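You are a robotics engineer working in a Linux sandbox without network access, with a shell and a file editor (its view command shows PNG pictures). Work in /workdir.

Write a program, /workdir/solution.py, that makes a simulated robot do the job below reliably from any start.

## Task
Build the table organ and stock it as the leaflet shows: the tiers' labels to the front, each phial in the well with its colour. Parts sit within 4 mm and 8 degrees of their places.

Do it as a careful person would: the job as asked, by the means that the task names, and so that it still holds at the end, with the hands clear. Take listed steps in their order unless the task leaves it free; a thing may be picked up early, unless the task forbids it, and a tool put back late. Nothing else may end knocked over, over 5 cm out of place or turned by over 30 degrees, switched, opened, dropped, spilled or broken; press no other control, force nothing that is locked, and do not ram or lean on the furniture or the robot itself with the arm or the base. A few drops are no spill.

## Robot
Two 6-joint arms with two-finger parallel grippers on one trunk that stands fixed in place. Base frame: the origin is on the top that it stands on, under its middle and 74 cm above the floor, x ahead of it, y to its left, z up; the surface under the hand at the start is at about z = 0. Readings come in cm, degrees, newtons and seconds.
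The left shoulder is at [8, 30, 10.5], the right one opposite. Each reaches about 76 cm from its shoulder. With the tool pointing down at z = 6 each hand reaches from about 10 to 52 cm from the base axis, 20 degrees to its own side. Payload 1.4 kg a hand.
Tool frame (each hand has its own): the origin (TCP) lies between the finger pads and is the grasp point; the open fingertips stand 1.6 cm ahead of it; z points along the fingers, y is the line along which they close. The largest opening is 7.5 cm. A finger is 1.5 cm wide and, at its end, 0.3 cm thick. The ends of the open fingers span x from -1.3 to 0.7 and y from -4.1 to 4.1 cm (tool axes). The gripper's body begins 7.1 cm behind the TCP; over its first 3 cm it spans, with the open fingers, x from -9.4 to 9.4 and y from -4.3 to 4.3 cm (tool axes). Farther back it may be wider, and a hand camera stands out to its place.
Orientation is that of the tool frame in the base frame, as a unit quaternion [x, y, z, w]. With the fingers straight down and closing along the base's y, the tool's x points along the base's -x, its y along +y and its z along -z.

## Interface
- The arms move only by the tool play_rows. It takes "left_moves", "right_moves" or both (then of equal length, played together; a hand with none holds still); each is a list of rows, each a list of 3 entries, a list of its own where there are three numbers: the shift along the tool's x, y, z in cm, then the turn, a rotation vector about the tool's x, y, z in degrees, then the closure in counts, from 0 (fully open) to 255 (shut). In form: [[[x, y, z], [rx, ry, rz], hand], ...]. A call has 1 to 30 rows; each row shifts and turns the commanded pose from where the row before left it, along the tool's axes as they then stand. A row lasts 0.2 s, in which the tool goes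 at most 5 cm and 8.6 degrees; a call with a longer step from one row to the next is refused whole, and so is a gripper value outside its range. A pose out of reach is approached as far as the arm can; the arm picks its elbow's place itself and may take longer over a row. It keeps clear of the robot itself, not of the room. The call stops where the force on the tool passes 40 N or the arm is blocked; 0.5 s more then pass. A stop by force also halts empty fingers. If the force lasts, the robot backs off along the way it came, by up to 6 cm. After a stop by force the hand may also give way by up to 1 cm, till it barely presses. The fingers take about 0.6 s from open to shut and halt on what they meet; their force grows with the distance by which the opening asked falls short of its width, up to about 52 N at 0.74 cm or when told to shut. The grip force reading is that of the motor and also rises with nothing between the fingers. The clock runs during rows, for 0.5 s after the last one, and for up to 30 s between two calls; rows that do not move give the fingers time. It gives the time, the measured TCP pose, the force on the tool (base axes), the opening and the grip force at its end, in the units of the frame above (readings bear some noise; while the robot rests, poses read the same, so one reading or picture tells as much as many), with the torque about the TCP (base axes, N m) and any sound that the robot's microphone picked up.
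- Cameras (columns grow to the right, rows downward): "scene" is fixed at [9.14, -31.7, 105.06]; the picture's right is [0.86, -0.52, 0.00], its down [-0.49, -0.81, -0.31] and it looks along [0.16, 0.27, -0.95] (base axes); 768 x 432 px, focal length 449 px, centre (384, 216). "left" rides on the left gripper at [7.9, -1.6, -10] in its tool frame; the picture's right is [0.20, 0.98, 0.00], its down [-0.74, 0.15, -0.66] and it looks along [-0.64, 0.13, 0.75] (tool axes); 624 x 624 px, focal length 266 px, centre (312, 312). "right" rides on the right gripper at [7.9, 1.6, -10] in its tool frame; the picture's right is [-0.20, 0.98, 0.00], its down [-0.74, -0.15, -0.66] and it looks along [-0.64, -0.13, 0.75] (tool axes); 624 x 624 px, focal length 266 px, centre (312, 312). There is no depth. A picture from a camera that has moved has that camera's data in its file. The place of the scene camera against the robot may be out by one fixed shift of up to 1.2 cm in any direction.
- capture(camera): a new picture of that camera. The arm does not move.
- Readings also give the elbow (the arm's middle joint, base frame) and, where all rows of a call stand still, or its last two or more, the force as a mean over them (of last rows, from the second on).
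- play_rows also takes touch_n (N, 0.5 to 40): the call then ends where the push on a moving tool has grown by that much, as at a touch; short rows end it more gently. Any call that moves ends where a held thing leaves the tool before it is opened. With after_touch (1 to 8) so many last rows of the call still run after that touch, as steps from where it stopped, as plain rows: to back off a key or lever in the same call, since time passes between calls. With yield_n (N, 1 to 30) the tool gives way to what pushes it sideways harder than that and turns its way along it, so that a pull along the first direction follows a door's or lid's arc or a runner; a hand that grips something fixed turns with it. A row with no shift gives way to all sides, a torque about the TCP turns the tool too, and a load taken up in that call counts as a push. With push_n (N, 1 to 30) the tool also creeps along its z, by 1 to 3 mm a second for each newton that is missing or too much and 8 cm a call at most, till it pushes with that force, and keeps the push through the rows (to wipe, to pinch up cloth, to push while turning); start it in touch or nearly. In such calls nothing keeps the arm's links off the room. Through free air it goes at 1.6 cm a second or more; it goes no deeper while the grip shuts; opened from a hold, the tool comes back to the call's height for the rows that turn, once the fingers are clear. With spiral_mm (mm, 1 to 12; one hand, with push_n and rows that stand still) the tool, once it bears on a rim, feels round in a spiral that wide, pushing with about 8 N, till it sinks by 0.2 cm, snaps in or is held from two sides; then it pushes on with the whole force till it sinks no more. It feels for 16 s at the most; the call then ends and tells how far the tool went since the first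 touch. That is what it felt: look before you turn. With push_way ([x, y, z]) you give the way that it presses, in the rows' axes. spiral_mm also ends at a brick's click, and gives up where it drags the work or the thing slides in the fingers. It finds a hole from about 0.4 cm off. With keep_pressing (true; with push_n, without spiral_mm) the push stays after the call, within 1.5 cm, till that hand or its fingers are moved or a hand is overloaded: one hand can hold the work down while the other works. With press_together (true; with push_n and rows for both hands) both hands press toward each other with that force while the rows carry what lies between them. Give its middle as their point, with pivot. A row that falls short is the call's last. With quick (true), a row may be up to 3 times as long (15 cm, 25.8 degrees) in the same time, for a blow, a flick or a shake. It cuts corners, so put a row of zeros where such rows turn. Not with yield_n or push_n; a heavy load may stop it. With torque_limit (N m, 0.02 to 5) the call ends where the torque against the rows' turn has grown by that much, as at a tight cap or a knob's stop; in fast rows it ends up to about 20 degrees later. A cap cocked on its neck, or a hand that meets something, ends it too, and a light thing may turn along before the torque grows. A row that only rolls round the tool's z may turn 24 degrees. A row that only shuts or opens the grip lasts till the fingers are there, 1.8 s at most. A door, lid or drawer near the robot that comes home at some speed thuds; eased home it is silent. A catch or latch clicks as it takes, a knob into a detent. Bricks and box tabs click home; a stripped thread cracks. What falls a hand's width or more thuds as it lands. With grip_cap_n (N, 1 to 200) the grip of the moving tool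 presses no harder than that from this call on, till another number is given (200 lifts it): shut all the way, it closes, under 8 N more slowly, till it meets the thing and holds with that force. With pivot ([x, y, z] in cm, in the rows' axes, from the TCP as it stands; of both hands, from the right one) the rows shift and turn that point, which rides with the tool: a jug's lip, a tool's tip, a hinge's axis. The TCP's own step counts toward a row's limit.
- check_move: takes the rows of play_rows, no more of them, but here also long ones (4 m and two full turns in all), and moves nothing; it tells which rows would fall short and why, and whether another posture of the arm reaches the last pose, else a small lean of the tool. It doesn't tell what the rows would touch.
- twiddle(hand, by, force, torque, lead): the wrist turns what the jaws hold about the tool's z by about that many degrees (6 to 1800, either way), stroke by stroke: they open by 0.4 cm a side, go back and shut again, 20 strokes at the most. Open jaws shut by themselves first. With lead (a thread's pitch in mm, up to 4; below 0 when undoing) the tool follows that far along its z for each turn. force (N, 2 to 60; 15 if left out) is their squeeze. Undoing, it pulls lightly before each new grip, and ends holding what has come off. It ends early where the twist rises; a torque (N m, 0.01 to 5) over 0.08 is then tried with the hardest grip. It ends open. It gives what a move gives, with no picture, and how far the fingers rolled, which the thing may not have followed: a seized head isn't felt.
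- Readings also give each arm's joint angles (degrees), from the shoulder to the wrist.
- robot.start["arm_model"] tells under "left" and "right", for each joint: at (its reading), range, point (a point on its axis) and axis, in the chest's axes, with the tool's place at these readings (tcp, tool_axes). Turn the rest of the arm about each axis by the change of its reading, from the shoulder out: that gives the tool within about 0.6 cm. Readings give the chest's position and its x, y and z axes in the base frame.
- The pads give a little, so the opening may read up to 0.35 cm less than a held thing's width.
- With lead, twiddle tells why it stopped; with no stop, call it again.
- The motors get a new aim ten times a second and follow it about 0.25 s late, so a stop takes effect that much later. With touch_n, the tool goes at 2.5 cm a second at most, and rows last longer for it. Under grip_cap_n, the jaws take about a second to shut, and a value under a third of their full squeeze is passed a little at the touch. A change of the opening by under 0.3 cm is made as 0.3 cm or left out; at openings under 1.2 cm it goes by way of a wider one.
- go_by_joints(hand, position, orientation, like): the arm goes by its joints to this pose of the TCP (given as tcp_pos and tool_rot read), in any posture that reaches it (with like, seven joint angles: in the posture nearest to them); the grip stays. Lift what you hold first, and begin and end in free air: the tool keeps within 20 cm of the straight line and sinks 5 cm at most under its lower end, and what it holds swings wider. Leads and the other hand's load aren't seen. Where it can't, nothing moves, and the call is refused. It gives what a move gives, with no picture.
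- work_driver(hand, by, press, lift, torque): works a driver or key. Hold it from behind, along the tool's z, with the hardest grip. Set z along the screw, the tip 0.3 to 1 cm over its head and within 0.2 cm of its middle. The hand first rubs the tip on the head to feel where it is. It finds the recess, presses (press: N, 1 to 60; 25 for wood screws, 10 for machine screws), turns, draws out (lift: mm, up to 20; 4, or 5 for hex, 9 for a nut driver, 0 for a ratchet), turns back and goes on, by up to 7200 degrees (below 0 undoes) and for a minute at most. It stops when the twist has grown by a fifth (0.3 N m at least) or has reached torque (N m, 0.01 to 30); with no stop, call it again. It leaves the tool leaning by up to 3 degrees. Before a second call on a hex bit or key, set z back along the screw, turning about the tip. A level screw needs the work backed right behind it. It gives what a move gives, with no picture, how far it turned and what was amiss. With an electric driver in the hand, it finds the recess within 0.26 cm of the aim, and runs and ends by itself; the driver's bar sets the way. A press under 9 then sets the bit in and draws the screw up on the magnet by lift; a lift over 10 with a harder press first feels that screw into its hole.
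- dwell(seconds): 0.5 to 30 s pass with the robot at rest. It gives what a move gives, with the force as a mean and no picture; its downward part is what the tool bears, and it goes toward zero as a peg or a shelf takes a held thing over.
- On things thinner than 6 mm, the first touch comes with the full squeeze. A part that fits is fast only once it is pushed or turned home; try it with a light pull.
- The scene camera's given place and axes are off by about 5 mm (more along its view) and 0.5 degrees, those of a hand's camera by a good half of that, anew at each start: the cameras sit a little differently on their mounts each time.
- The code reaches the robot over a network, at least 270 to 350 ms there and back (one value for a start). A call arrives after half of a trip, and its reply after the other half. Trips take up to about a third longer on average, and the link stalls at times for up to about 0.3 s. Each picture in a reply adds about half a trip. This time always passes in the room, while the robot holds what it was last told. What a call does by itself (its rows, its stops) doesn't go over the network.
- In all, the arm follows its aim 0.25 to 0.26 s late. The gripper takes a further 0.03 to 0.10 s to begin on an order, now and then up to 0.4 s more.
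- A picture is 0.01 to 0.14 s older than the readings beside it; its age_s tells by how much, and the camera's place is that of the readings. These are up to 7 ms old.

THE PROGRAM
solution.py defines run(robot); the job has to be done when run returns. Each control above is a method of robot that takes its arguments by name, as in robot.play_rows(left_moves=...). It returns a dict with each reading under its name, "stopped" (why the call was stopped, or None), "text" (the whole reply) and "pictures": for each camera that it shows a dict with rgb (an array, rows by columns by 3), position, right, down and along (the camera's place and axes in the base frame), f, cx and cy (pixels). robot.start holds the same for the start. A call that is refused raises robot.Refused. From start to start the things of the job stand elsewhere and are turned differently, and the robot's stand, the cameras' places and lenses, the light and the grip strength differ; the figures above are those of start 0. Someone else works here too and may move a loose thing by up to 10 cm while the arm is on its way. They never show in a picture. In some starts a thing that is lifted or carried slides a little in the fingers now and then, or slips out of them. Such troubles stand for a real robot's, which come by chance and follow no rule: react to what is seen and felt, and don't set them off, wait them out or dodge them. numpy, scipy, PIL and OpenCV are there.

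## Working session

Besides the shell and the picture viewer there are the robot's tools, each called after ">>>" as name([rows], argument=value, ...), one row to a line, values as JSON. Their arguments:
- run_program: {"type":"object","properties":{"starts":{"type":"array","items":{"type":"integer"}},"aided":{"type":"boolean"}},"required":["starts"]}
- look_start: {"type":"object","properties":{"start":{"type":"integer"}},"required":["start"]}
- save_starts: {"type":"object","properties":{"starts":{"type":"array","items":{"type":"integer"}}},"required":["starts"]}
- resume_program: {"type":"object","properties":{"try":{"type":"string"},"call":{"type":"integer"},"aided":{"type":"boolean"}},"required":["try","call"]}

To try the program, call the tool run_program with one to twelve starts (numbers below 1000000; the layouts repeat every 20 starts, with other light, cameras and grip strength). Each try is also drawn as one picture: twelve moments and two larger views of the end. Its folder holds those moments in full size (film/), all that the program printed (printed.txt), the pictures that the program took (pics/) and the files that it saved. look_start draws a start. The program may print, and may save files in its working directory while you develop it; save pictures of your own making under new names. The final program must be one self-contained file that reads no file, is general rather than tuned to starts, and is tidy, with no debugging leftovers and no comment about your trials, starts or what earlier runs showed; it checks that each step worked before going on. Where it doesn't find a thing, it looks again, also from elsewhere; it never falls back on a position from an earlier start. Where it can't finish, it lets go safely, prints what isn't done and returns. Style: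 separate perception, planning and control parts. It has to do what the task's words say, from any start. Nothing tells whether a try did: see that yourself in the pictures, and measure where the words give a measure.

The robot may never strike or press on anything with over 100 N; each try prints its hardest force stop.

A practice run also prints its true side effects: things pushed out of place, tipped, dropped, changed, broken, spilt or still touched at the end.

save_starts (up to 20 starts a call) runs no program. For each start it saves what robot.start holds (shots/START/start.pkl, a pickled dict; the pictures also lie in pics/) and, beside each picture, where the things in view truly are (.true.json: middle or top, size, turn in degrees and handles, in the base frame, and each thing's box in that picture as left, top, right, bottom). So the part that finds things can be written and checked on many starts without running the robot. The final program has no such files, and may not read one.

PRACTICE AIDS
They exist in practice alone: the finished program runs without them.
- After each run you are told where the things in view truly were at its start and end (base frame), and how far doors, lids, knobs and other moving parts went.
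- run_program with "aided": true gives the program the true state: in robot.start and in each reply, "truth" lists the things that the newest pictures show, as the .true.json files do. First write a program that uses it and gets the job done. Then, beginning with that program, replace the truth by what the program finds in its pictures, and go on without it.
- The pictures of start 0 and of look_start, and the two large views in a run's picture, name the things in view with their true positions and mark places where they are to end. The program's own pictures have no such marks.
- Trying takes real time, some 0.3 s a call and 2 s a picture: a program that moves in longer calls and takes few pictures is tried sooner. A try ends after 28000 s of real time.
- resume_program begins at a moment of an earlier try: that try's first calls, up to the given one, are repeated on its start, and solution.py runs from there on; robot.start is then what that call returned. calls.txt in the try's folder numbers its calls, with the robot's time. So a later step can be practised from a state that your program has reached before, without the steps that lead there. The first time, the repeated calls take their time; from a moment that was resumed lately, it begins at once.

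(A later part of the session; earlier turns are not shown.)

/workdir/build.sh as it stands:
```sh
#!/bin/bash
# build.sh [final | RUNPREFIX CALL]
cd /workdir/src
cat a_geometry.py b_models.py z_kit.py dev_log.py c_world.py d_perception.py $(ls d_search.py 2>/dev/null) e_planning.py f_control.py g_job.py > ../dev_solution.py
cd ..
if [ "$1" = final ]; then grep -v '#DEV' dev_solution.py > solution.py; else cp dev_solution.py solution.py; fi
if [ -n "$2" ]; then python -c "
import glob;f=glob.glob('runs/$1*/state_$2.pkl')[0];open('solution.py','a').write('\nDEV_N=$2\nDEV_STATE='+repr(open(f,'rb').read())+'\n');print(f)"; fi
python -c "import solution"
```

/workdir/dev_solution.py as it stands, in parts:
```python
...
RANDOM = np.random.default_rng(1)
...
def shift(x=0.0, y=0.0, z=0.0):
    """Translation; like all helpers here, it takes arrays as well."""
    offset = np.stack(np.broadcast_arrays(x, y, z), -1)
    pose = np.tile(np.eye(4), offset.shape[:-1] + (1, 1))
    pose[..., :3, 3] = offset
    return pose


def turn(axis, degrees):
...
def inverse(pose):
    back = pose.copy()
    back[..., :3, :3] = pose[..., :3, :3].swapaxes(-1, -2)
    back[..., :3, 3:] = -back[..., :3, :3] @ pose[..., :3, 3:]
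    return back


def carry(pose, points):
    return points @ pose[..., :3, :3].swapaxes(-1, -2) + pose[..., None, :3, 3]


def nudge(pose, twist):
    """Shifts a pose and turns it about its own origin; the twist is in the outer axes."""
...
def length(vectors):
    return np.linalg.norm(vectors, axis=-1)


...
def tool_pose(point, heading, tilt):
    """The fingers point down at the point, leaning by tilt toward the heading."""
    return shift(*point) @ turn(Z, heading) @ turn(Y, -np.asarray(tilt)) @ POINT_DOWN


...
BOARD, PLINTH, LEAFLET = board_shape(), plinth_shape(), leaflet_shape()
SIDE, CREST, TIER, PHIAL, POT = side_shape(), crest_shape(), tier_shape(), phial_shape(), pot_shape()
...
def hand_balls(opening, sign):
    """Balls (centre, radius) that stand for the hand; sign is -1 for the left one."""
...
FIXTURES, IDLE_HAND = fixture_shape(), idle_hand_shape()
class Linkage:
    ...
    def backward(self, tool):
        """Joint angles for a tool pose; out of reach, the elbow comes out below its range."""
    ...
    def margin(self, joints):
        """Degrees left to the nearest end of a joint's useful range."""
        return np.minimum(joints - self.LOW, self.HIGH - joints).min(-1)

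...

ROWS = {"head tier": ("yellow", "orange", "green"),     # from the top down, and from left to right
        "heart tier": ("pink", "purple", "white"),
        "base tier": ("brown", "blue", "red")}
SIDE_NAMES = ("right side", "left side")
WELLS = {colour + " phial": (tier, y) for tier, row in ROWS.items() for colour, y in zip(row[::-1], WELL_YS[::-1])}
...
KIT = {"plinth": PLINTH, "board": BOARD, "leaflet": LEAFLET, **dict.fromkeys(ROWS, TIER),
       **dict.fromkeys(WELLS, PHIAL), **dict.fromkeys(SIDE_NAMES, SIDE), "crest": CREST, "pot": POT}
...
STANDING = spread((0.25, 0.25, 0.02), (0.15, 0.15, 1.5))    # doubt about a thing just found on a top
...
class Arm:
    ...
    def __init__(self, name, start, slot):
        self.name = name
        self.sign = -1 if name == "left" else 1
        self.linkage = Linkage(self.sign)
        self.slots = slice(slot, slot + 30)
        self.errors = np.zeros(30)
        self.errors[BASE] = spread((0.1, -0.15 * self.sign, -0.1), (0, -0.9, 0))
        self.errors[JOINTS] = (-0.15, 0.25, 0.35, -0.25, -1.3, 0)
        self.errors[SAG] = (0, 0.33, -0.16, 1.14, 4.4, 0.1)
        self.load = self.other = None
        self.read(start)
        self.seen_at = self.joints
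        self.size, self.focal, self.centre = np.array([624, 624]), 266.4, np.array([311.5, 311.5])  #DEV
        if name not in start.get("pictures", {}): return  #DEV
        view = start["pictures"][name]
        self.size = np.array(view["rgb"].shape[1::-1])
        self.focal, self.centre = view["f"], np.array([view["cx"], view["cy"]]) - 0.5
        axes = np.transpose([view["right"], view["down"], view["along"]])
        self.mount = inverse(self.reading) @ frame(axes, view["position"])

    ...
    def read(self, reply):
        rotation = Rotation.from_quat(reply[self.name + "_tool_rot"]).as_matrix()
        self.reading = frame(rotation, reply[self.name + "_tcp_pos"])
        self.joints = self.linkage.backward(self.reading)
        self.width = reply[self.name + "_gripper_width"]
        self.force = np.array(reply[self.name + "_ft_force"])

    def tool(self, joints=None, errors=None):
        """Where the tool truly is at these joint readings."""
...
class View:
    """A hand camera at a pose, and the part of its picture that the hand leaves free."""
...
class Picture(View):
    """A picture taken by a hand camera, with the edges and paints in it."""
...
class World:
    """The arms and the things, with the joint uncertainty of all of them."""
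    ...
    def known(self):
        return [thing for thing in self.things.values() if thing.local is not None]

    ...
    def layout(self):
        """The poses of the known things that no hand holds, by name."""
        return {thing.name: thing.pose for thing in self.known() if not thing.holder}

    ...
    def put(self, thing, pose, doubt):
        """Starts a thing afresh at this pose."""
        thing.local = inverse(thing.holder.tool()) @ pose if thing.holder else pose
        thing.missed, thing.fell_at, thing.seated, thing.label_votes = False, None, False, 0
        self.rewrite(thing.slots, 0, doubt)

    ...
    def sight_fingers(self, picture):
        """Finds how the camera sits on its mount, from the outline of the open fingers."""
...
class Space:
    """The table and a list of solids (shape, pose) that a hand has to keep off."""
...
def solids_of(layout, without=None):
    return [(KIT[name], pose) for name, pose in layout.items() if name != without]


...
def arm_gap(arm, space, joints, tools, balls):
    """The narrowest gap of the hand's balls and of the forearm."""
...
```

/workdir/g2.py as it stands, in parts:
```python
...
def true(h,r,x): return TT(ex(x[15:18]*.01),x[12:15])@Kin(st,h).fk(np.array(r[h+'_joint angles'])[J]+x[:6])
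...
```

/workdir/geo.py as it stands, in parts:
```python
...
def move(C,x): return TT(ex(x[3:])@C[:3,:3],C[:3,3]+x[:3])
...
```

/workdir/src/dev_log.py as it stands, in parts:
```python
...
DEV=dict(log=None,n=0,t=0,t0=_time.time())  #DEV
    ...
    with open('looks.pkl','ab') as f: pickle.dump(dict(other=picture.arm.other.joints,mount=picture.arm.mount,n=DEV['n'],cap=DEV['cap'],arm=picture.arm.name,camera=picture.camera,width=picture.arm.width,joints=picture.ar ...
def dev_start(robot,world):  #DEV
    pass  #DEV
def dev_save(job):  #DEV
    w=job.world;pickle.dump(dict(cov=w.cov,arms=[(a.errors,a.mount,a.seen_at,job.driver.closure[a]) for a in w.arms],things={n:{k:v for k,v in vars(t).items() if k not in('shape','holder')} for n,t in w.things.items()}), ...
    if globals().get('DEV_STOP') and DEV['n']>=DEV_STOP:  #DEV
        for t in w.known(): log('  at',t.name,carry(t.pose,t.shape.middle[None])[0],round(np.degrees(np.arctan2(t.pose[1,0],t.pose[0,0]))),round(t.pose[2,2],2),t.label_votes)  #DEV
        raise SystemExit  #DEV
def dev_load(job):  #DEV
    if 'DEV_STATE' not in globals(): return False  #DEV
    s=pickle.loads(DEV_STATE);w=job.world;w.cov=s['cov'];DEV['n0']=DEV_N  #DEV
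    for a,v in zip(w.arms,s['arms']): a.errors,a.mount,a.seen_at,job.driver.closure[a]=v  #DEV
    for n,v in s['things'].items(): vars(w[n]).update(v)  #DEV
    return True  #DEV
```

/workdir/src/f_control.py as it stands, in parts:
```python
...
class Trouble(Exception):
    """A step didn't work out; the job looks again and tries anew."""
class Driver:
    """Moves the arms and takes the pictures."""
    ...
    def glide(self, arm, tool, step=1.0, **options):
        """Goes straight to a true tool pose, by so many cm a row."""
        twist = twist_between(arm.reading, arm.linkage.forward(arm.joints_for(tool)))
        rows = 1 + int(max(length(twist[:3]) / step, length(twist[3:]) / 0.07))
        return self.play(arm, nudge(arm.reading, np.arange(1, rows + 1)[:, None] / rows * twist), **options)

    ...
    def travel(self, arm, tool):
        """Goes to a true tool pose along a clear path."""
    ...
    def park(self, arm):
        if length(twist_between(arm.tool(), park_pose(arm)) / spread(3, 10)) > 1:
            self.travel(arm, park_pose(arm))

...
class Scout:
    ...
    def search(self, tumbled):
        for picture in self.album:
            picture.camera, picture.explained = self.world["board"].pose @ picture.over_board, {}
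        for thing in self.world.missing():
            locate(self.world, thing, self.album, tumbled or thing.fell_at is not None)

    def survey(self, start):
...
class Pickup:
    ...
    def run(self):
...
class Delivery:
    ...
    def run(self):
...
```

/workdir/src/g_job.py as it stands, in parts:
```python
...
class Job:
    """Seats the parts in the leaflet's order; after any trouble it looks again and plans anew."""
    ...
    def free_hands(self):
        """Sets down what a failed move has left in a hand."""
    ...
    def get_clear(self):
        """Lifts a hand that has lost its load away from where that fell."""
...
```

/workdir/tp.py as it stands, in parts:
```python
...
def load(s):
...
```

```bash
cd /workdir; cat src/f_control.py; cat src/g_job.py
```

```text
# ======================================================================================
# Control
# ======================================================================================

class Trouble(Exception):
    """A step didn't work out; the job looks again and tries anew."""


class Driver:
    """Moves the arms and takes the pictures."""

    def __init__(self, robot, world):
        self.robot, self.world = robot, world
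        self.closure = {arm: 0 for arm in world.arms}
        self.held_width = {}
        self.last_picture = None

    def send(self, arm, rows, **options):
        try:
            reply = self.robot.play_rows(**{arm.name + "_moves": rows}, **options)
        except self.robot.Refused as refusal:
            raise Trouble(f"a move was refused: {refusal}") from None
        for each in self.world.arms:
            each.read(reply)
        record(reply, arm, rows, options)  #DEV
        return reply["stopped"]

    def play(self, arm, readings, **options):
        """Leads the tool through these poses, given as they would read. Returns whether it touched."""
        poses = np.concatenate([arm.reading[None], readings])
        steps = twist_between(np.eye(4), inverse(poses[:-1]) @ poses[1:])
        rows = [[step[:3].tolist(), np.degrees(step[3:]).tolist(), self.closure[arm]] for step in steps]
        stopped = None
        while rows and not stopped:
            stopped, rows = self.send(arm, rows[:30], **options), rows[30:]
        if arm.load and stopped and "left the tool" in stopped:
            self.send(arm, [[[0, 0, 0], [0, 0, 0], self.closure[arm]]] * 4)
        for each in self.world.arms:
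            if each.load and each.width < 0.5 * self.held_width[each]:
                name = each.load.name
                self.world.lose(each.load)
                raise Trouble(f"the {name} slipped out of the hand")
        if stopped and "touch_n" not in options:
            raise Trouble(stopped)
        return bool(stopped)

    def open_to(self, arm, opening):
        """Sets the opening that the fingers take with the next move."""
        self.closure[arm] = round(255 * (1 - opening / OPEN))

    def work_fingers(self, arm, opening, squeeze=200):
        self.open_to(arm, opening)
        self.send(arm, [[[0, 0, 0], [0, 0, 0], self.closure[arm]]] * 2, grip_cap_n=squeeze)
        self.held_width[arm] = arm.width

    def glide(self, arm, tool, step=1.0, **options):
        """Goes straight to a true tool pose, by so many cm a row."""
        twist = twist_between(arm.reading, arm.linkage.forward(arm.joints_for(tool)))
        rows = 1 + int(max(length(twist[:3]) / step, length(twist[3:]) / 0.07))
        return self.play(arm, nudge(arm.reading, np.arange(1, rows + 1)[:, None] / rows * twist), **options)

    def feel(self, arm, tool, step=0.1, within=0.08):
        """Creeps toward a true tool pose, with a few light pushes where something is in the way.

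        Returns how far it has remained short.
        """
        way = unit(twist_between(arm.tool(), tool)[:3])
        for _ in range(3):
            touched = self.glide(arm, tool, step, touch_n=8)
            short = twist_between(arm.tool(), tool)[:3] @ way
            if not touched and short < within:
                break
            log("    push", touched, twist_between(arm.tool(), tool)[:3], arm.force)  #DEV
        return short

    def balls_of(self, arm):
        """Balls that stand for the hand and its load."""
        balls = hand_balls(max(arm.width, OPEN * (1 - self.closure[arm] / 255)), arm.sign)
        if arm.load:
            hull = arm.load.shape.hull
            balls = np.vstack([balls, np.c_[carry(arm.load.local, hull[:, :3]), hull[:, 3]]])
        return balls

    def roomiest(self, arm, tools, gap):
        """The first of these tool poses that is in easy reach and has this gap all round, or None."""
        joints = arm.joints_for(tools)
        gaps = arm_gap(arm, space_for(self.world, arm), joints, tools, self.balls_of(arm))
        return next(iter(tools[(arm.linkage.margin(joints) > 3) & (gaps > gap)]), None)

    def travel(self, arm, tool):
        """Goes to a true tool pose along a clear path."""
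        goal = arm.joints_for(tool)
        if arm.linkage.margin(goal) < -4:
            raise Trouble("a pose is out of reach")
        for _ in range(3):
            path = plan_path(arm, space_for(self.world, arm), goal, self.balls_of(arm))
            if path is not None:
                break
        else:
            raise Trouble("there is no clear path")
        tools = arm.linkage.forward(path)
        steps = twist_between(tools[:-1], tools[1:])
        effort = np.maximum(length(steps[:, :3]) / 4.0, np.degrees(length(steps[:, 3:])) / 7.0)
        effort = np.r_[0, np.cumsum(effort + 1e-6)]
        time = np.linspace(0, 1, int(1.6 * effort[-1]) + 4)[1:]
        gone = effort[-1] * (3 * time ** 2 - 2 * time ** 3)
        self.play(arm, arm.linkage.forward(np.transpose([np.interp(gone, effort, angles) for angles in path.T])))

    def park(self, arm):
        if length(twist_between(arm.tool(), park_pose(arm)) / spread(3, 10)) > 1:
            self.travel(arm, park_pose(arm))

    def settle(self, arm, tool, keys=np.zeros((1, 3)), within=0.06, tries=4):
        """Corrects till the key points (tool frame) are where this tool pose puts them."""
        for _ in range(tries):
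            now = arm.tool()
            miss = (carry(tool, keys) - carry(now, keys)) * [1, 1, 0.4]
            twist = twist_between(now, tool)
            if length(miss).max() < within and np.degrees(length(twist[3:])) < 1:
                return
            self.glide(arm, nudge(now, 0.8 * twist))

    def look(self, arm):
        """Takes a picture and lets the world learn from it."""
        picture = Picture(self.robot.capture(camera=arm.name)["pictures"][arm.name]["rgb"], arm)
        before = arm.camera()  #DEV
        if self.world["plinth"].local is None:
            anchor(self.world, picture)
        else:
            self.world.observe(picture)
        if self.world["board"].local is not None:
            picture.over_board = inverse(self.world["board"].pose) @ picture.camera
            self.last_picture = picture
        record_look(self, picture, before)  #DEV
        return picture


class Scout:
    """Looks round the table for the things, and for those that have gone from their places."""

    # Tool point, heading and tilt for the right arm; the left one takes their mirror images.
    OVERVIEWS = (((28, -14, 23), 20, 22), ((29, -7, 23), 45, 28), ((24, -24, 22), 0, 14), ((30, -36, 23), 0, 22))
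    ROUNDS = 14

    def __init__(self, driver):
        self.driver, self.world = driver, driver.world
        self.album = []

    def look(self, arm):
        picture = self.driver.look(arm)
        if picture.matched:
            self.album = self.album[-7:] + [picture]

    def search(self, tumbled):
        for picture in self.album:
            picture.camera, picture.explained = self.world["board"].pose @ picture.over_board, {}
        for thing in self.world.missing():
            locate(self.world, thing, self.album, tumbled or thing.fell_at is not None)

    def survey(self, start):
        driver, world = self.driver, self.world
        for arm in world.arms:
            world.sight_fingers(Picture(start["pictures"][arm.name]["rgb"], arm))
            driver.glide(arm, tool_pose((36, -30 * arm.sign, 22), 0, 20), 2.5)
        for _ in range(2):
            for arm in world.arms[::-1]:
                for (x, y, z), heading, tilt in self.OVERVIEWS:
                    driver.travel(arm, tool_pose((x, y * arm.sign, z), heading * arm.sign, tilt))
                    self.look(arm)
                driver.park(arm)
                if self.album:
                    self.search(False)
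            if len(self.album) > 4:
                return
        raise Trouble("the plinth isn't to be seen")

    def view(self, points, floor, normals=None):
        found = plan_view(self.world, self.world.arms, points, floor, normals)
        if found:
            arm, tool = found
            self.driver.park(arm.other)
            self.driver.open_to(arm, OPEN)
            self.driver.travel(arm, tool)
            self.look(arm)

    def sweep(self, thing, radius):
        """Looks where the thing may be and where the album shows least."""
        grid = np.stack(np.meshgrid(np.arange(12.0, 62, 2), np.arange(-64.0, 65, 2), 3.5), -1).reshape(-1, 3)
        grid = grid[in_work_area(grid)]
        centre = thing.pose[:3, 3] if thing.missed else thing.fell_at
        if centre is None:
            centre, radius = carry(self.world["board"].pose, BOARD.middle[None])[0], radius + 30
        weights = np.exp(-2 * (length(grid - centre * [1, 1, 0]) / radius) ** 4)
        for picture in self.album:
            weights[self.world.visible(picture, grid) & (length(grid - picture.camera[:3, 3]) < 40)] *= 0.3
        tallest = max(each.shape.corners[:, Z].max() for each in self.world.missing() if each.shape is not LEAFLET
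                      or each is thing)
        self.view(grid[RANDOM.choice(len(grid), 150, p=weights / weights.sum())], np.clip(tallest + 3.5, 11, 18.5))

    def find_missing(self):
        """Looks, and looks again from elsewhere, till every thing is known."""
        for turn_number in range(self.ROUNDS):
            missing = self.world.missing()
            if not missing:
                return
            log("MISSING", [thing.name for thing in missing])  #DEV
            fallen = any(thing.fell_at is not None for thing in missing)
            if turn_number or fallen or not self.album:
                self.sweep(missing[turn_number % len(missing)], 11 + 2 * turn_number)
            if len(self.album) > fallen:
                self.search(turn_number % 3 == 2 and len(self.album) > 1)
        if self.world.missing():
            raise Trouble(f"the {self.world.missing()[0].name} isn't to be found")

    def read_label(self, tier):
        """Looks at the tier's long faces till it is clear which has the label."""
        for _ in range(4):
            if tier.label_votes:
                return
            faces = [carry(tier.pose, label_line(face, 0.5)[::3]) for face in (-1, 1)]
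            normals = np.repeat([-tier.pose[:3, X], tier.pose[:3, X]], len(faces[0]), 0)
            self.view(np.vstack(faces), 8, normals)
        if not tier.label_votes:
            raise Trouble(f"the label of the {tier.name} isn't to be seen")


class Pickup:
    """Takes a part up for a move."""

    def __init__(self, driver, move):
        self.driver, self.world, self.move = driver, driver.world, move
        self.thing, self.arm, self.grip = move.thing, move.arm, move.grip

    def aim(self, share):
        """The tool's pose when it has this share of its last stretch still to go."""
        return self.thing.pose @ self.grip.pose @ shift(*share * np.array(self.grip.away))

    def look(self):
        self.driver.look(self.arm)
        if self.world.missing():
            raise Trouble(f"the {self.world.missing()[0].name} isn't where it was")
        if length(twist_between(self.thing.pose, self.move.start.pose) / spread(1.5, 15)) > 1:
            raise Trouble(f"the {self.thing.name} doesn't lie as it seemed to")

    def close_in(self):
        driver, arm = self.driver, self.arm
        driver.glide(arm, self.aim(0.55), 0.6, touch_n=8)
        self.look()
        driver.settle(arm, self.aim(0.5), within=0.1)
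        if driver.feel(arm, self.aim(0), 0.4, 0.25) > 0.45:
            raise Trouble(f"something keeps the hand from the {self.thing.name}")
        driver.settle(arm, self.aim(0), within=0.08)
        self.look()
        log("  before grip", twist_between(arm.tool(), self.aim(0))[:3])  #DEV
        driver.work_fingers(arm, 0, self.thing.shape.squeeze)
        log("  width", arm.width, self.grip.width)  #DEV
        if abs(arm.width - self.grip.width) > 0.4:
            driver.work_fingers(arm, self.grip.opening)
            self.thing.missed = True
            raise Trouble(f"the fingers didn't get the {self.thing.name} right")

    def run(self):
        driver, arm, thing, start = self.driver, self.arm, self.thing, self.move.start
        thing.local = nearest_twin(thing.shape, thing.pose, start.pose)
        driver.park(arm.other)
        driver.open_to(arm, self.grip.opening)
        outlook = driver.roomiest(arm, shift(z=[6, 4, 6, 4]) @ self.aim(1) @ shift(z=[-3, -3, 0, 0]), 1.5)
        if outlook is not None:
            driver.travel(arm, outlook)
            self.look()
        driver.travel(arm, self.aim(1))
        self.look()
        retreat = arm.tool()
        try:
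            self.close_in()
        except Trouble:
            driver.glide(arm, retreat, 0.6)
            raise
        self.world.attach(thing, arm, inverse(self.grip.pose))
        thing.seated = False
        lifted = shift(*start.lift) @ arm.tool()
        driver.glide(arm, shift(z=min(start.depth + 1.5, start.lift[Z])) @ arm.tool(), 0.4)
        driver.glide(arm, lifted, 0.6)
        self.world.loosen(thing, spread((0.05, 0.02, 0.05), (0.3, 1, 0.3)))
        driver.look(arm)
        miss = twist_between(inverse(self.grip.pose), thing.local)  #DEV
        log("  in hand", miss[:3], np.degrees(miss[3:]), arm.width)  #DEV


class Delivery:
    """Brings the held part to the end of its move, feels it into place and lets it go."""

    PECKS = ((0, 0), (0, 0), (0.13, 0), (-0.13, 0), (0, 0.13), (0, -0.13))     # where to try, in turn
    TOUCHED = spread((0.05, 0.02, 0.05), (0.3, 2, 0.3))                        # how a touch shifts it in the grip

    def __init__(self, driver, move):
        self.driver, self.world, self.move = driver, driver.world, move
        self.thing, self.arm, self.shape, self.depth = move.thing, move.arm, move.thing.shape, move.end.depth
        self.eyes = [move.arm]

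    def seat(self):
        pose = seat_of(self.world.layout(), self.thing.name).pose if self.move.final else self.move.end.pose
        return nearest_twin(self.shape, pose, self.move.end.pose)

    def aim(self, offset):
        """The tool's pose that brings the part this far off its seat."""
        return offset @ self.seat() @ inverse(self.thing.local)

    def over_rim(self, pose, aside):
        upright = nearest_twin(self.shape, self.seat(), np.eye(4))
        return self.aim(shift(*aside, self.depth) @ upright @ pose @ inverse(upright))

    def heights(self):
        return (carry(self.thing.pose, self.shape.keys) - carry(self.seat(), self.shape.keys))[:, Z]

    def report(self, text):  #DEV
        miss = carry(self.thing.pose, self.shape.keys) - carry(self.seat(), self.shape.keys)  #DEV
        log(" ", text, miss.ravel(), np.degrees(twist_between(self.aim(np.eye(4)), self.arm.tool())[3:]), self.arm.force)  #DEV

    def look(self):
        """Returns whether the part was seen where it is believed to be."""
        return any([self.thing in self.driver.look(arm).matched for arm in self.eyes])

    def call_observer(self):
        """Brings the other hand's camera up to watch."""
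        points = carry(self.thing.pose, self.shape.points[::8])
        found = len(self.eyes) == 1 and plan_view(self.world, [self.arm.other], points, 10)
        if found:
            self.driver.open_to(self.arm.other, OPEN)
            self.driver.travel(*found)
            self.eyes.insert(0, self.arm.other)

    def enter(self, way, aside):
        """One try to get the part in. Returns whether it is down."""
        driver, arm = self.driver, self.arm
        keys = carry(self.thing.local, self.shape.keys)
        driver.settle(arm, shift(z=0.35) @ self.over_rim(way[0], aside), keys, 0.06, 5)
        self.report(f"hover {aside}")  #DEV
        if self.depth:
            for pose in way[1:]:
                driver.feel(arm, self.over_rim(pose, aside))
                self.report("entry")  #DEV
            self.world.loosen(self.thing, self.TOUCHED)
            self.look()
            self.report("entered")  #DEV
            if self.heights().min() > self.depth - 0.25:
                return False
        driver.feel(arm, self.aim(shift(z=-0.05)))
        self.world.loosen(self.thing, self.TOUCHED)
        self.look()
        self.report("down")  #DEV
        return self.heights().max() < max(self.depth / 2, 0.35)

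    def run(self):
        driver, arm, thing, move = self.driver, self.arm, self.thing, self.move
        way = self.shape.way_in if self.depth else np.eye(4)[None]
        driver.travel(arm, self.aim(shift(*move.end.lift)))
        self.world.loosen(thing, spread((0.03, 0.01, 0.03), (0.2, 0.5, 0.2)))
        seen = self.look()
        if not seen:
            self.call_observer()
            self.world.loosen(thing, SLIDE)
            self.look()
        if move.final and any(self.world[name].missed for name in CARRIERS[thing.name]):
            raise Trouble(f"the seat of the {thing.name} isn't where it was")
        driver.glide(arm, shift(z=0.5) @ self.over_rim(way[0], (0, 0)), 0.5)
        for attempt, aside in enumerate(self.PECKS):
            if attempt or self.shape.watched and self.depth:
                self.call_observer()
            self.look()
            if self.enter(way, aside):
                break
            driver.glide(arm, shift(z=max(self.depth + 0.6 - self.heights().min(), 0.3)) @ arm.tool(), 0.3)
        else:
            raise Trouble(f"the {thing.name} doesn't go in")
        self.world.detach(thing, spread(0.12, 1.2))
        driver.work_fingers(arm, move.grip.opening)
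        driver.glide(arm, arm.tool() @ shift(*move.grip.away), 0.6)
        self.look()
        if move.final:  #DEV
            miss = twist_between(self.seat(), thing.pose)  #DEV
            log("  placed", miss[:3], np.degrees(miss[3:]))  #DEV


# ======================================================================================
# The job
# ======================================================================================

class Job:
    """Seats the parts in the leaflet's order; after any trouble it looks again and plans anew."""

    MOST_TROUBLES = 9       # for one part
    MOST_MOVES = 70

    def __init__(self, robot):
        self.robot, self.world = robot, World(robot.start)
        self.driver = Driver(robot, self.world)
        self.scout = Scout(self.driver)
        self.troubles = dict.fromkeys(STEPS_OF_JOB, 0)
        self.move = None
        self.inspected = False

    def to_do(self):
        """The parts that aren't seen to sit in their seats."""
        layout = self.world.layout()
        for name in STEPS_OF_JOB:
            thing = self.world[name]
            laden = any(self.world[other].seated for other in STEPS_OF_JOB if name in CARRIERS[other])
            thing.seated = laden or is_seated(layout, name, *((0.45, 8) if thing.seated else (0.3, 6)))
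            thing.seated &= all(self.world[carrier].seated for carrier in CARRIERS[name] if carrier != "plinth")
        return [name for name in STEPS_OF_JOB if not self.world[name].seated]

    def free_hands(self):
        """Sets down what a failed move has left in a hand."""
        if self.move and self.move.arm.load:
            self.driver.park(self.move.arm.other)
            options = plan_set_down(self.world, self.move)
            if not options:
                raise Trouble(f"there is no place to set the {self.move.thing.name} down")
            log("SET DOWN", len(options), options[0].end.pose[:3, 3])  #DEV
            Delivery(self.driver, options[RANDOM.integers(min(len(options), 1 + self.trouble_run // 2))]).run()

    def get_clear(self):
        """Lifts a hand that has lost its load away from where that fell."""
        if self.move and self.move.thing.fell_at is not None and self.driver.closure[self.move.arm] == 255:
            arm = self.move.arm
            self.driver.work_fingers(arm, self.move.grip.opening)
            higher = self.driver.roomiest(arm, shift(z=[9, 7, 5, 3]) @ arm.tool() @ shift(z=-2), 0.5)
            if higher is not None:
                self.driver.travel(arm, higher)

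    def inspect(self):
        """Looks the finished organ over from the front."""
        self.driver.park(self.world.arms[0])
        points = np.vstack([carry(self.world[name].pose, KIT[name].points[::60]) for name in STEPS_OF_JOB])
        self.scout.view(points, 12)
        self.inspected = True

    def advance(self):
        """Does the next thing that has to be done. Returns False when nothing is left."""
        self.free_hands()
        self.get_clear()
        self.scout.find_missing()
        self.world.sort_phials()
        names = self.to_do()
        dev_save(self)  #DEV
        if not names:
            if self.inspected:
                return False
            self.inspect()
            return True
        if names[0] in SIDE_NAMES and names[1] in SIDE_NAMES:
            sides = [self.world[name] for name in SIDE_NAMES]
            across = [(inverse(self.world["plinth"].pose) @ side.pose)[Y, 3] for side in sides]
            self.world.rename(sides, SIDE_NAMES[::-1] if across[0] > across[1] else SIDE_NAMES)
        if names[0] in ROWS:
            self.scout.read_label(self.world[names[0]])
        self.move = move = plan_step(self.world, names, 1.5 * self.troubles[names[0]])
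        if not move:
            raise Trouble(f"there is no way to move the {names[0]}")
        log("MOVE", move.thing.name, move.arm.name, move.grip.width, "final" if move.final else move.end.pose[:3, 3], "tilt", round(np.degrees(np.arccos(-move.grip.pose[2, 2]))), f"t={DEV['t']:.0f}")  #DEV
        self.scout.album, self.inspected = [], False
        Pickup(self.driver, move).run()
        Delivery(self.driver, move).run()
        return True

    def work(self):
        if not dev_load(self):  #DEV
          self.scout.survey(self.robot.start)
        self.trouble_run = 0
        for _ in range(self.MOST_MOVES):
            try:
                if not self.advance():
                    return
                self.trouble_run = 0
            except Trouble as trouble:
                log("TROUBLE", trouble)  #DEV
                self.trouble_run += 1
                name = next((name for name in STEPS_OF_JOB if not self.world[name].seated), STEPS_OF_JOB[-1])
                self.troubles[name] += 1
                if self.troubles[name] > self.MOST_TROUBLES:
                    raise
            last = self.driver.last_picture
            if not self.scout.album and last.matched and all(t.fell_at is None for t in self.world.missing()):
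                self.scout.album = [last]
        raise Trouble("it takes too many moves")

    def withdraw(self):
        """Lets go of what is held, on a free place if at all possible, and takes both hands away."""
        for step in (self.free_hands, *(partial(self.driver.park, arm) for arm in self.world.arms * 2)):
            with suppress(Trouble):
                step()


def run(robot):
    job = Job(robot)
    dev_start(robot, job.world)  #DEV
    try:
        job.work()
    except Trouble as trouble:
        print("Stopped:", trouble)
    job.withdraw()
    layout = job.world.layout()
    undone = [name for name in STEPS_OF_JOB if job.world[name].missed or not is_seated(layout, name, 0.45, 8)]
    print("Not done: " + ", ".join(undone) if undone else "The organ is built and stocked.")
```

```bash
cd /workdir; cat tp.py; echo ------; cat ov.py; echo -----; cat an.py; echo ----; cat src/dev_truth.py; ls shots | head -30
```

```text
import pickle,json,sys,time
exec(''.join(open(f'src/{f}.py').read() for f in('a_geometry','b_models','c_world','e_planning')))
np.set_printoptions(suppress=True,precision=1,linewidth=200)
class W:
    def known(s): return list(s.t.values())
    def __getitem__(s,k): return s.t[k]
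def load(s):
    T={}
    for c in ['scene','left','right']:
        for t in json.load(open(f'shots/{s}/pics/000_{c}.true.json'))['things']: T[(t['name'],tuple(t['centre']))]=t
    st=pickle.load(open(f'shots/{s}/start.pkl','rb'));w=W();w.arms=[Arm('left',st,0),Arm('right',st,30)];w.t={}
    for t in sorted(T.values(),key=lambda t:t['centre'][1]):
        k=[k for k in('plinth','side','crest','tier','phial','pot') if k in t['name']][0];sh=dict(plinth=PLINTH,side=SIDE,crest=CREST,tier=TIER,phial=PHIAL,pot=POT)[k]
        n=t['name'].split()[0] if k in('tier','phial') else k
        if k=='side': n='side2' if 'side1' in w.t else 'side1'
        th=Thing(n,sh,None,0);w.t[n]=th
        if t['tilt']: th.local=shift(*t['centre'][:2])@turn(Z,t['yaw']+90)@sh.rests[1]
        else: th.local=shift(*t['centre'][:2],t['foot_top_z'][0])@turn(Z,t['yaw']+90)
    P=shift(*(w['side1'].pose[:3,3]-[1,14.5,0]))
    for n,sh,T in(('plinth',PLINTH,P),('board',BOARD,P),('leaflet',LEAFLET,shift(P[0,3]+18.5,P[1,3]-1)@LEAFLET.rests[0])):
        w.t[n]=Thing(n,sh,None,0);w.t[n].local=T
    for a in w.arms: a.joints=a.joints_for(tool_pose((24,-32*a.sign,23),0,20))
    return w,P
for s in map(int,sys.argv[1:]):
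    w,P=load(s);S=P@shift(CHANNEL_X,0,PLINTH_TOP);t0=time.time()
    seq=[('side1',S@shift(y=-8.8),(0,0,3)),('side2',S@shift(y=8.8),(0,0,3)),('crest',S@shift(FORK_X,0,FORK_BOTTOM),(0,0,3.3))]
    Ts=[S@shift(PIN_XS[i],0,STEPS[i][1]) for i in(2,1,0)]
    seq+=[(n,T,(-1.5,0,3)) for n,T in zip(('head','heart','base'),Ts)]
    for T,row in zip(Ts,(('yellow','orange','green'),('pink','purple','white'),('brown','blue','red'))):
        seq+=[(n,T@shift(0,y,.5),(0,0,2.8)) for n,y in list(zip(row,WELL_YS))[::-1]]
    seq+=[('pot',P@shift(RING_X,0,PLINTH_TOP),(0,0,2.5))];out=[]
    for n,T,l in seq:
        if n not in w.t: out.append(n+'?');continue
        th=w[n];goal=Stand(T,l)
        for k in range(4):
            h=plan_move(w,th,Stand(th.pose,(0,0,3)),goal,w.arms)
            if not h and 'DBG' in globals(): DBG(w,th,goal)
            if not h: out.append(n+' NONE');th.local=T;break
            a=h.start.pose@h.grip.pose;b=h.end.pose@h.grip.pose;hd=lambda T:np.degrees(np.arctan2(T[0,1],T[1,1]))*-1
            out.append(f"{n}:{h.arm.name[0]}{np.degrees(np.arccos(-b[2,2])):.0f} {hd(a):.0f}>{hd(b):.0f} c{h.cost:.1f}"+('' if h.final else f' VIA{h.end.pose[:3,3]}'));th.local=h.end.pose
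            if h.final: break
    print(s,f'{time.time()-t0:.0f}s',' | '.join(o for o in out if o[:3] in('cre','pot','hea') or 'NONE' in o))
------
# ov.py run scale cols n[:x0,y0,x1,y1]...  overlay of the estimate (rotated pictures)
from an import *
import glob,json
exec(open('dev_solution.py').read())
log=lambda *a:0
def view_of(run,L,n):
    fs=sorted([f for f in glob.glob(run+'/pics/*.png') if '/000_' not in f],key=lambda f:int(f.split('/')[-1].split('_')[0]))
    k=L[n]['cap']-1 if 'cap' in L[n] else sorted(L).index(n)+7
    return cv2.imread(fs[k])[:,:,::-1]
ST=pickle.load(open('shots/0/start.pkl','rb'))
NM=lambda k:k if k in KIT else k+' tier' if k+' tier' in KIT else k+' phial'
def scene(run,L,n):
    l=L[n];w=World(ST);a=w.arms[l['arm']=='right'];a.joints=a.seen_at=l['joints'];a.errors=l['errors'].copy();a.width=l['width']
    if 'mount' in l: a.mount=l['mount']
    o=w.arms[l['arm']!='right'];o.joints=l.get('other',o.linkage.backward(tool_pose((25,-33*o.sign,22),0,20)))
    o.errors=next((L[m]['errors'] for m in sorted(L,key=lambda m:abs(m-n)) if L[m]['arm']!=l['arm']),o.errors)
    p=Picture(view_of(run,L,n),a);p.camera=l['camera']
    for k,T in l['poses'].items(): w[NM(k)].local=T
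    return w,a,p
def overlay(w,p,sc,crop=None,dots=True):
    im=cv2.resize(p.rgb.astype(np.uint8)[:,:,::-1],None,fx=sc,fy=sc,interpolation=cv2.INTER_CUBIC)
    for t in w.known() if dots else []:
        P,D=w.samples(p,t)
        for u in p.project(carry(t.pose,P)): cv2.circle(im,tuple(np.round(((u+.5)*sc-.5)*8).astype(int)),int(6+3*sc),(255,255,0),-1,cv2.LINE_AA,3)
    im=im[::-1,::-1]
    if crop: x0,y0,x1,y1=(int(c*sc) for c in crop);im=im[y0:y1,x0:x1]
    return im.copy()
def montage(ims,cols,out='v/a.png'):
    h=max(i.shape[0] for i in ims);w=max(i.shape[1] for i in ims);ims=[cv2.copyMakeBorder(i,0,h-i.shape[0],0,w-i.shape[1],0) for i in ims]
    while len(ims)%cols: ims.append(np.zeros_like(ims[0]))
    cv2.imwrite(out,np.vstack([np.hstack(ims[k:k+cols]) for k in range(0,len(ims),cols)]))
if __name__=='__main__':
    run=glob.glob(f'runs/{sys.argv[1]}*')[0];L=loadall(run+'/looks.pkl');sc=float(sys.argv[2]);ims=[]
    for s in sys.argv[4:]:
        dots=not s.startswith('r');s=s.lstrip('r');n=int(s.split(':')[0]);crop=list(map(int,s.split(':')[1].split(','))) if ':' in s else (0,190,624,624)
        w,a,p=scene(run,L,n);im=overlay(w,p,sc,crop,dots);cv2.putText(im,str(n),(3,18),0,.7,(0,255,255),2);ims.append(im)
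    montage(ims,int(sys.argv[3]))
-----
import pickle,numpy as np,sys
np.set_printoptions(suppress=True,precision=2,linewidth=250)
def loadall(p):
    f=open(p,'rb');C={}
    while 1:
        try: c=pickle.load(f);C[c['n']]=c
        except EOFError: return C
----
def truth_poses(truth):  #DEV
    o={}  #DEV
    sides=sorted([t for t in truth if 'side' in t['name']],key=lambda t:t['centre'][1])  #DEV
    for t in truth:  #DEV
        k=[k for k in('plinth','side','crest','tier','phial','pot') if k in t['name']]  #DEV
        if not k: continue  #DEV
        k=k[0];n=t['name'].split()[0] if k in('tier','phial') else k  #DEV
        if k=='side': n='right side' if t is sides[0] else 'left side'  #DEV
        if t['tilt']>80 and k in('pot','phial'): o[n]=shift(*t['centre'][:2],t['foot_top_z'][0])@turn(Z,t['yaw']+90)@(POT if k=='pot' else PHIAL).rests[1]  #DEV
        else: o[n]=shift(*t['centre'][:2],t['foot_top_z'][0])@turn(Z,t['yaw']+90)  #DEV
    return o  #DEV
0
1
10
11
12
13
14
15
16
17
18
19
2
3
4
5
6
7
8
9
```

```bash
cd /workdir; python - <<'E'
import re
p='src/g_job.py';s=open(p).read()
s=s.replace("""        if not dev_load(self):  #DEV
          self.scout.survey(self.robot.start)
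        self.trouble_run = 0
        for _ in range(self.MOST_MOVES):
            try:
""","""        for _ in range(self.MOST_MOVES):
            try:
""")
s=s.replace("""        self.move = None
        self.inspected = False
""","""        self.trouble_run = 0    # troubles since the last move that worked
        self.move = None
        self.inspected = False
""")
s=s.replace("if names[0] in SIDE_NAMES and names[1] in SIDE_NAMES:","if set(SIDE_NAMES) <= set(names):")
s=s.replace("if not self.scout.album and last.matched and","if not self.scout.album and last and last.matched and")
s=s.replace("""        self.free_hands()
        self.get_clear()
""","""        if not self.scout.surveyed:
            self.scout.survey(self.robot.start)
        self.free_hands()
        self.get_clear()
""")
s=s.replace("    dev_start(robot, job.world)  #DEV","    job.scout.surveyed = dev_load(job)  #DEV")
open(p,'w').write(s)
p='src/f_control.py';s=open(p).read()
a=s.index("    def survey(self, start):");b=s.index("    def view(self, points, floor")
s=s[:a]+'''    def survey(self, start):
        """Looks over the whole table, with one arm after the other."""
        driver, world = self.driver, self.world
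        for arm in world.arms:
            if arm.tool()[Z, 3] < 18:
                world.sight_fingers(Picture(start["pictures"][arm.name]["rgb"], arm))
                driver.glide(arm, tool_pose((36, -30 * arm.sign, 22), 0, 20), 2.5)
        for arm in world.arms[::-1]:
            driver.park(arm.other)
            for (x, y, z), heading, tilt in self.OVERVIEWS:
                driver.travel(arm, tool_pose((x, y * arm.sign, z), heading * arm.sign, tilt))
                self.look(arm)
            driver.park(arm)
            if self.album:
                self.search(False)
        if len(self.album) < 5:
            raise Trouble("the plinth isn't to be seen")
        self.surveyed = True

'''+s[b:]
s=s.replace("""        self.album = []

    def look(self, arm):""","""        self.album = []         # the pictures taken since a thing was last moved
        self.surveyed = False

    def look(self, arm):""")
open(p,'w').write(s)
p='src/dev_log.py';s=open(p).read()
s=s.replace("""def dev_start(robot,world):  #DEV
    pass  #DEV
""","")
open(p,'w').write(s)
p='src/c_world.py';s=open(p).read()
s=re.sub(r"        self.size, self.focal, self.centre = np.array\(\[624.*\n.*#DEV\n","",s)
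s=s.replace("""        view = start["pictures"][name]
""","""        if name not in start.get("pictures", {}): start = pickle.loads(DEV_STATE)['start']; view = start[name]; self.size, self.focal, self.centre = view; return  #DEV
        view = start["pictures"][name]
""")
open(p,'w').write(s)
p='src/dev_log.py';s=open(p).read()
s=s.replace("pickle.dump(dict(cov=w.cov,","pickle.dump(dict(start={a.name:(a.size,a.focal,a.centre) for a in w.arms},cov=w.cov,")
open(p,'w').write(s)
E
./build.sh
cat > mock.py <<'E'
# mock.py [drop=p] starts... : kinematic mock, belief = truth
import pickle,json,sys,time,os
src=open('dev_solution.py').read();os.makedirs('/tmp/mk',exist_ok=True)
exec(src)
OPT=dict(a.split('=') for a in sys.argv[1:] if '=' in a);DROP=float(OPT.get('drop',0));VERB=int(OPT.get('v',0))
OUT=[]
def log(*a):
    s=' '.join(map(str,a))
    if VERB>1 or s.split()[0] in('MOVE','TROUBLE','SET','MISSING','DROP','HIT'): OUT.append(s)
record=record_look=dev_save=lambda *a:0
def truth(s):
    T={}
    for c in ['scene','left','right']:
        for t in json.load(open(f'/workdir/shots/{s}/pics/000_{c}.true.json'))['things']: T[(t['name'],tuple(t['centre']))]=t
    o={}
    for t in sorted(T.values(),key=lambda t:t['centre'][1]):
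        k=[k for k in('plinth','side','crest','tier','phial','pot') if k in t['name']]
        if not k: continue
        k=k[0];n=t['name'].split()[0]+' '+k if k in('tier','phial') else k
        if k=='side': n='left side' if 'right side' in o else 'right side'
        o[n]=shift(*t['centre'][:2],t['foot_top_z'][0])@turn(Z,t['yaw']+90)@KIT[n].rests[1 if t['tilt']>60 else 0]
        if t['tilt']>60: o[n]=shift(*(np.array(t['centre'])-carry(o[n],KIT[n].middle[None])[0])*[1,1,0])@o[n]
    P=shift(*(o['right side'][:3,3]-[1,14.5,0]))
    o['plinth']=o['board']=P;o['leaflet']=shift(P[0,3]+18.5,P[1,3]-1)@LEAFLET.rests[0]
    nominal={**{n:P@shift(x,y) for n,x,y in(('head tier',1,-20.5),('heart tier',1,-28.3),('base tier',1,-36.1))}}
    for n in KIT:
        if n not in o: print('not in truth',n)
    return o
class Pic: pass
class Robot:
    class Refused(Exception): pass
    def __init__(s,n):
        s.start=pickle.load(open(f'/workdir/shots/{n}/start.pkl','rb'));s.state={k:v for k,v in s.start.items() if k!='pictures'};s.t=0;s.n=0;s.mingap=9
    def play_rows(s,left_moves=None,right_moves=None,**o):
        name='left' if left_moves else 'right';rows=left_moves or right_moves;w=JOB.world;arm=w.arms[name=='right'];s.n+=1
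        T=arm.reading.copy();Ts=[]
        assert 1<=len(rows)<=30
        for d,r,g in rows:
            if length(np.array(d))>5 or length(np.array(r))>8.6: raise s.Refused(f'step {d} {r}')
            T=T@nudge(np.eye(4),np.r_[d,np.radians(r)]);Ts.append(T)
        s.t+=0.2*len(rows)+.9;DEV['t']=s.t;st=s.state
        J=arm.linkage.backward(np.array(Ts));tools=arm.tool(J)
        if arm.linkage.margin(J).min()<-5: log('HIT range',arm.linkage.margin(J).min())
        st[name+'_tcp_pos']=T[:3,3];st[name+'_tool_rot']=Rotation.from_matrix(T[:3,:3]).as_quat()
        st[name+'_gripper_width']=7.5*(1-g/255) if g<255 else (JOB.move.grip.width if arm.load or 'grip_cap_n' in o else 0)
        lay=w.layout();tg=JOB.move.thing.name if JOB.move else None
        gap=arm_gap(arm,Space(solids_of(lay,tg)+[(FIXTURES,np.eye(4)),(IDLE_HAND,arm.other.tool())]),J,tools,hand_balls(st[name+'_gripper_width'],arm.sign)).min()
        s.mingap=min(s.mingap,gap)
        if gap<.1: log('HIT hand',round(gap,2))
        if arm.load and len(rows)>8 and 'touch_n' not in o and RANDOM.random()<DROP:
            th=arm.load;st[name+'_gripper_width']=0;c=carry(tools[RANDOM.integers(len(tools))]@th.local,th.shape.middle[None])[0]
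            for k in range(3000):
                rest=th.shape.rests[RANDOM.integers(len(th.shape.rests))];p=turn(Z,RANDOM.uniform(0,360))@rest
                p=shift(*(c+RANDOM.normal(size=3)*(2+k/100)-carry(p,th.shape.middle[None])[0])[:2],RANDOM.choice([0,1.2,2.79]))@p
                sp=Space(solids_of(lay));g0=sp.gap(p,th.shape.hull)
                if -.05<g0<.1 and sp.gap(shift(z=.6)@p,th.shape.hull)>.4 and sp.gap(p@shift(*th.shape.middle)@np.linalg.inv(p)@np.eye(4)*0+shift(*carry(p,th.shape.middle[None])[0][:2],carry(p,th.shape.corners)[:,2].min()),np.zeros((1,4)))<.05: break
            TRUTH[th.name]=p;log('DROP',th.name,carry(p,th.shape.middle[None])[0],p[2,:3])
        return dict(st,t=s.t,stopped=None)
def look(self,arm):
    p=View(arm);w=self.world
    if w['plinth'].local is None:
        for n in('plinth','board'): w.put(w[n],TRUTH[n],STANDING)
    p.matched={t:0 for t in w.known()};p.over_board=inverse(w['board'].pose)@p.camera;self.last_picture=p;self.robot.n+=1
    for t in w.known():
        if t.shape is TIER and t.label_votes==0 and RANDOM.random()<.5: t.label_votes=1
    return p
Driver.look=look
def locate(w,t,pics,tumbled):
    w.put(t,TRUTH[t.name],STANDING)
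    if t.shape is PHIAL: t.cap_misses=[[float(n!=t.name) for n in WELLS]]
World.sight_fingers=lambda *a:0
_init=Job.__init__
def init(s,r):
    global JOB;JOB=s;_init(s,r)
Job.__init__=init
for s in [int(a) for a in sys.argv[1:] if '=' not in a]:
    TRUTH=truth(s);OUT.clear();t0=time.time();r=Robot(s);RANDOM=np.random.default_rng(s+int(OPT.get('seed',0)))
    print('==',s,end=' ');run(r)
    print(f'  cpu {time.time()-t0:.0f}s sim {r.t:.0f}s calls {r.n} gap {r.mingap:.2f}')
    for l in OUT:
        if VERB or not(l.startswith('MOVE') and 'final' in l): print('   ',l)
    sys.stdout.flush()
E
python mock.py v=1 0
```

```text
== 0 The organ is built and stocked.
  cpu 7s sim 631s calls 436 gap 0.47
    MOVE right side right 0.94 final tilt 45 t=33
    MOVE left side left 0.94 final tilt 35 t=69
    MOVE crest right 0.72 final tilt 45 t=107
    MOVE head tier right 0.8 final tilt 15 t=152
    MOVE heart tier right 2.1 final tilt 20 t=190
    MOVE base tier right 2.1 final tilt 20 t=229
    MOVE green phial left 2.65 final tilt 45 t=263
    MOVE orange phial right 2.65 final tilt 35 t=300
    MOVE yellow phial left 2.65 final tilt 35 t=341
    MOVE white phial right 2.65 final tilt 30 t=375
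    MOVE purple phial left 2.65 final tilt 30 t=414
    MOVE pink phial left 2.65 final tilt 30 t=449
    MOVE red phial right 2.65 final tilt 30 t=479
    MOVE blue phial left 2.65 final tilt 30 t=517
    MOVE brown phial left 2.65 final tilt 30 t=551
    MOVE pot left 2.7 final tilt 25 t=583
```

```bash
cd /workdir; export OMP_NUM_THREADS=1 OPENBLAS_NUM_THREADS=1; (timeout 560 python mock.py 1 2 3 4 5 6 7 8 9 10 > /tmp/m1.txt 2>&1 &  timeout 560 python mock.py 11 12 13 14 15 16 17 18 19 > /tmp/m2.txt 2>&1; wait); cat /tmp/m1.txt /tmp/m2.txt | cut -c1-150
```

```text
not in truth red phial
== 1 Traceback (most recent call last):
  File "/workdir/mock.py", line 78, in <module>
    print('==',s,end=' ');run(r)
                          ~~~^^^
  File "<string>", line 2206, in run
  File "<string>", line 2180, in work
  File "<string>", line 2150, in advance
  File "<string>", line 1879, in survey
  File "<string>", line 1863, in search
  File "/workdir/mock.py", line 69, in locate
    w.put(t,TRUTH[t.name],STANDING)
            ~~~~~^^^^^^^^
KeyError: 'red phial'
== 11 Stopped: there is no way to move the pot
Not done: pot
  cpu 11s sim 620s calls 432 gap -0.51
    MOVE crest right 0.72 [ 34.57 -58.19   0.  ] tilt 30 t=33
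    HIT hand 0.03
    HIT hand -0.02
    HIT hand -0.51
    HIT hand -0.47
    HIT hand -0.06
    TROUBLE there is no way to move the pot
    TROUBLE there is no way to move the pot
    TROUBLE there is no way to move the pot
    TROUBLE there is no way to move the pot
    TROUBLE there is no way to move the pot
    TROUBLE there is no way to move the pot
    TROUBLE there is no way to move the pot
    TROUBLE there is no way to move the pot
    TROUBLE there is no way to move the pot
    TROUBLE there is no way to move the pot
== 12 The organ is built and stocked.
  cpu 7s sim 624s calls 436 gap 0.47
== 13 The organ is built and stocked.
  cpu 8s sim 624s calls 436 gap 0.47
== 14 The organ is built and stocked.
  cpu 8s sim 649s calls 459 gap 0.45
    MOVE heart tier right 2.1 [ 34.48 -33.58   1.2 ] tilt 10 t=185
== 15 Stopped: there is no way to move the pot
Not done: pot
  cpu 11s sim 615s calls 434 gap 0.53
    MOVE green phial left 2.65 [25.38 10.37  1.2 ] tilt 25 t=263
    TROUBLE there is no way to move the pot
    TROUBLE there is no way to move the pot
    TROUBLE there is no way to move the pot
    TROUBLE there is no way to move the pot
    TROUBLE there is no way to move the pot
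    TROUBLE there is no way to move the pot
    TROUBLE there is no way to move the pot
    TROUBLE there is no way to move the pot
    TROUBLE there is no way to move the pot
    TROUBLE there is no way to move the pot
== 16 Stopped: there is no way to move the pot
Not done: pot
  cpu 8s sim 589s calls 409 gap 0.53
    TROUBLE there is no way to move the pot
    TROUBLE there is no way to move the pot
    TROUBLE there is no way to move the pot
    TROUBLE there is no way to move the pot
    TROUBLE there is no way to move the pot
    TROUBLE there is no way to move the pot
    TROUBLE there is no way to move the pot
    TROUBLE there is no way to move the pot
    TROUBLE there is no way to move the pot
    TROUBLE there is no way to move the pot
== 17 The organ is built and stocked.
  cpu 7s sim 597s calls 426 gap 0.23
== 18 The organ is built and stocked.
  cpu 7s sim 630s calls 437 gap 0.47
not in truth red phial
== 19 Traceback (most recent call last):
  File "/workdir/mock.py", line 78, in <module>
    print('==',s,end=' ');run(r)
                          ~~~^^^
  File "<string>", line 2206, in run
  File "<string>", line 2180, in work
  File "<string>", line 2150, in advance
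  File "<string>", line 1879, in survey
  File "<string>", line 1863, in search
  File "/workdir/mock.py", line 69, in locate
    w.put(t,TRUTH[t.name],STANDING)
            ~~~~~^^^^^^^^
KeyError: 'red phial'
```

```bash
cd /workdir; python - <<'E'
s=open('mock.py').read()
s=s.replace("        if n not in o: print('not in truth',n)","""        if n not in o:
            sp=Space(solids_of(o));c=[P@shift(x,y) for x in(-8.5,-2.3,3.9) for y in(25,31,37)];o[n]=max(c,key=lambda T:sp.gap(shift(z=2)@T,np.zeros((1,4))));print('not in truth',n,o[n][:3,3])""")
open('mock.py','w').write(s)
E
cat > /tmp/q.py <<'E'
import sys;sys.argv=['x'];exec(open('mock.py').read())
for s in (8,11,15,16,19):
    T=truth(s);p=T['pot'];print(s,'pot',carry(p,POT.middle[None])[0],'axis',p[:3,2],'board x',T['board'][0,3]+np.array([-12.48,14.31]),'y',T['board'][1,3]+np.array([-39.3,40.9]))
    import json
    for c in ['scene','left','right']:
        for t in json.load(open(f'/workdir/shots/{s}/pics/000_{c}.true.json'))['things']:
            if 'pot' in t['name'] and c=='scene': print('   ',t)
E
python /tmp/q.py
```

```text
not in truth red phial [25.  16.   1.2]
8 pot [53.3  19.3   0.77] axis [ 1.   -0.02  0.  ] board x [21.02 47.81] y [-48.3  31.9]
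    {'name': 'china blotter pot', 'centre': [53.3, 19.3, 1.4], 'size': [2.8, 2.8, 6.1], 'yaw': -91.0, 'tilt': 90, 'foot_top_z': [-0.6, 3.3], 'box': [300, 245, 313, 252]}
11 pot [53.4  16.5   1.07] axis [1.   0.02 0.  ] board x [21.02 47.81] y [-48.3  31.9]
    {'name': 'china blotter pot', 'centre': [53.4, 16.5, 1.4], 'size': [2.8, 2.8, 6.1], 'yaw': -89.0, 'tilt': 90, 'foot_top_z': [-0.3, 3.0], 'box': [272, 269, 296, 282]}
15 pot [51.7  22.8   0.87] axis [-0.99  0.16  0.  ] board x [21.02 47.81] y [-48.3  31.9]
    {'name': 'china blotter pot', 'centre': [51.7, 22.8, 1.4], 'size': [2.8, 2.8, 6.1], 'yaw': 81.0, 'tilt': 90, 'foot_top_z': [-0.5, 3.3], 'box': [258, 273, 282, 285]}
16 pot [52.3  17.4   0.87] axis [1. 0. 0.] board x [21.02 47.81] y [-48.3  31.9]
    {'name': 'china blotter pot', 'centre': [52.3, 17.4, 1.4], 'size': [2.8, 2.8, 6.1], 'yaw': -90.0, 'tilt': 90, 'foot_top_z': [-0.5, 3.4], 'box': [231, 272, 258, 287]}
not in truth red phial [20.  11.   1.2]
19 pot [47.3  19.1   1.07] axis [ 1.   -0.03  0.  ] board x [16.02 42.81] y [-53.3  26.9]
    {'name': 'china blotter pot', 'centre': [47.3, 19.1, 1.4], 'size': [2.8, 2.8, 6.1], 'yaw': -92.0, 'tilt': 90, 'foot_top_z': [-0.3, 3.0], 'box': [267, 275, 291, 287]}
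```

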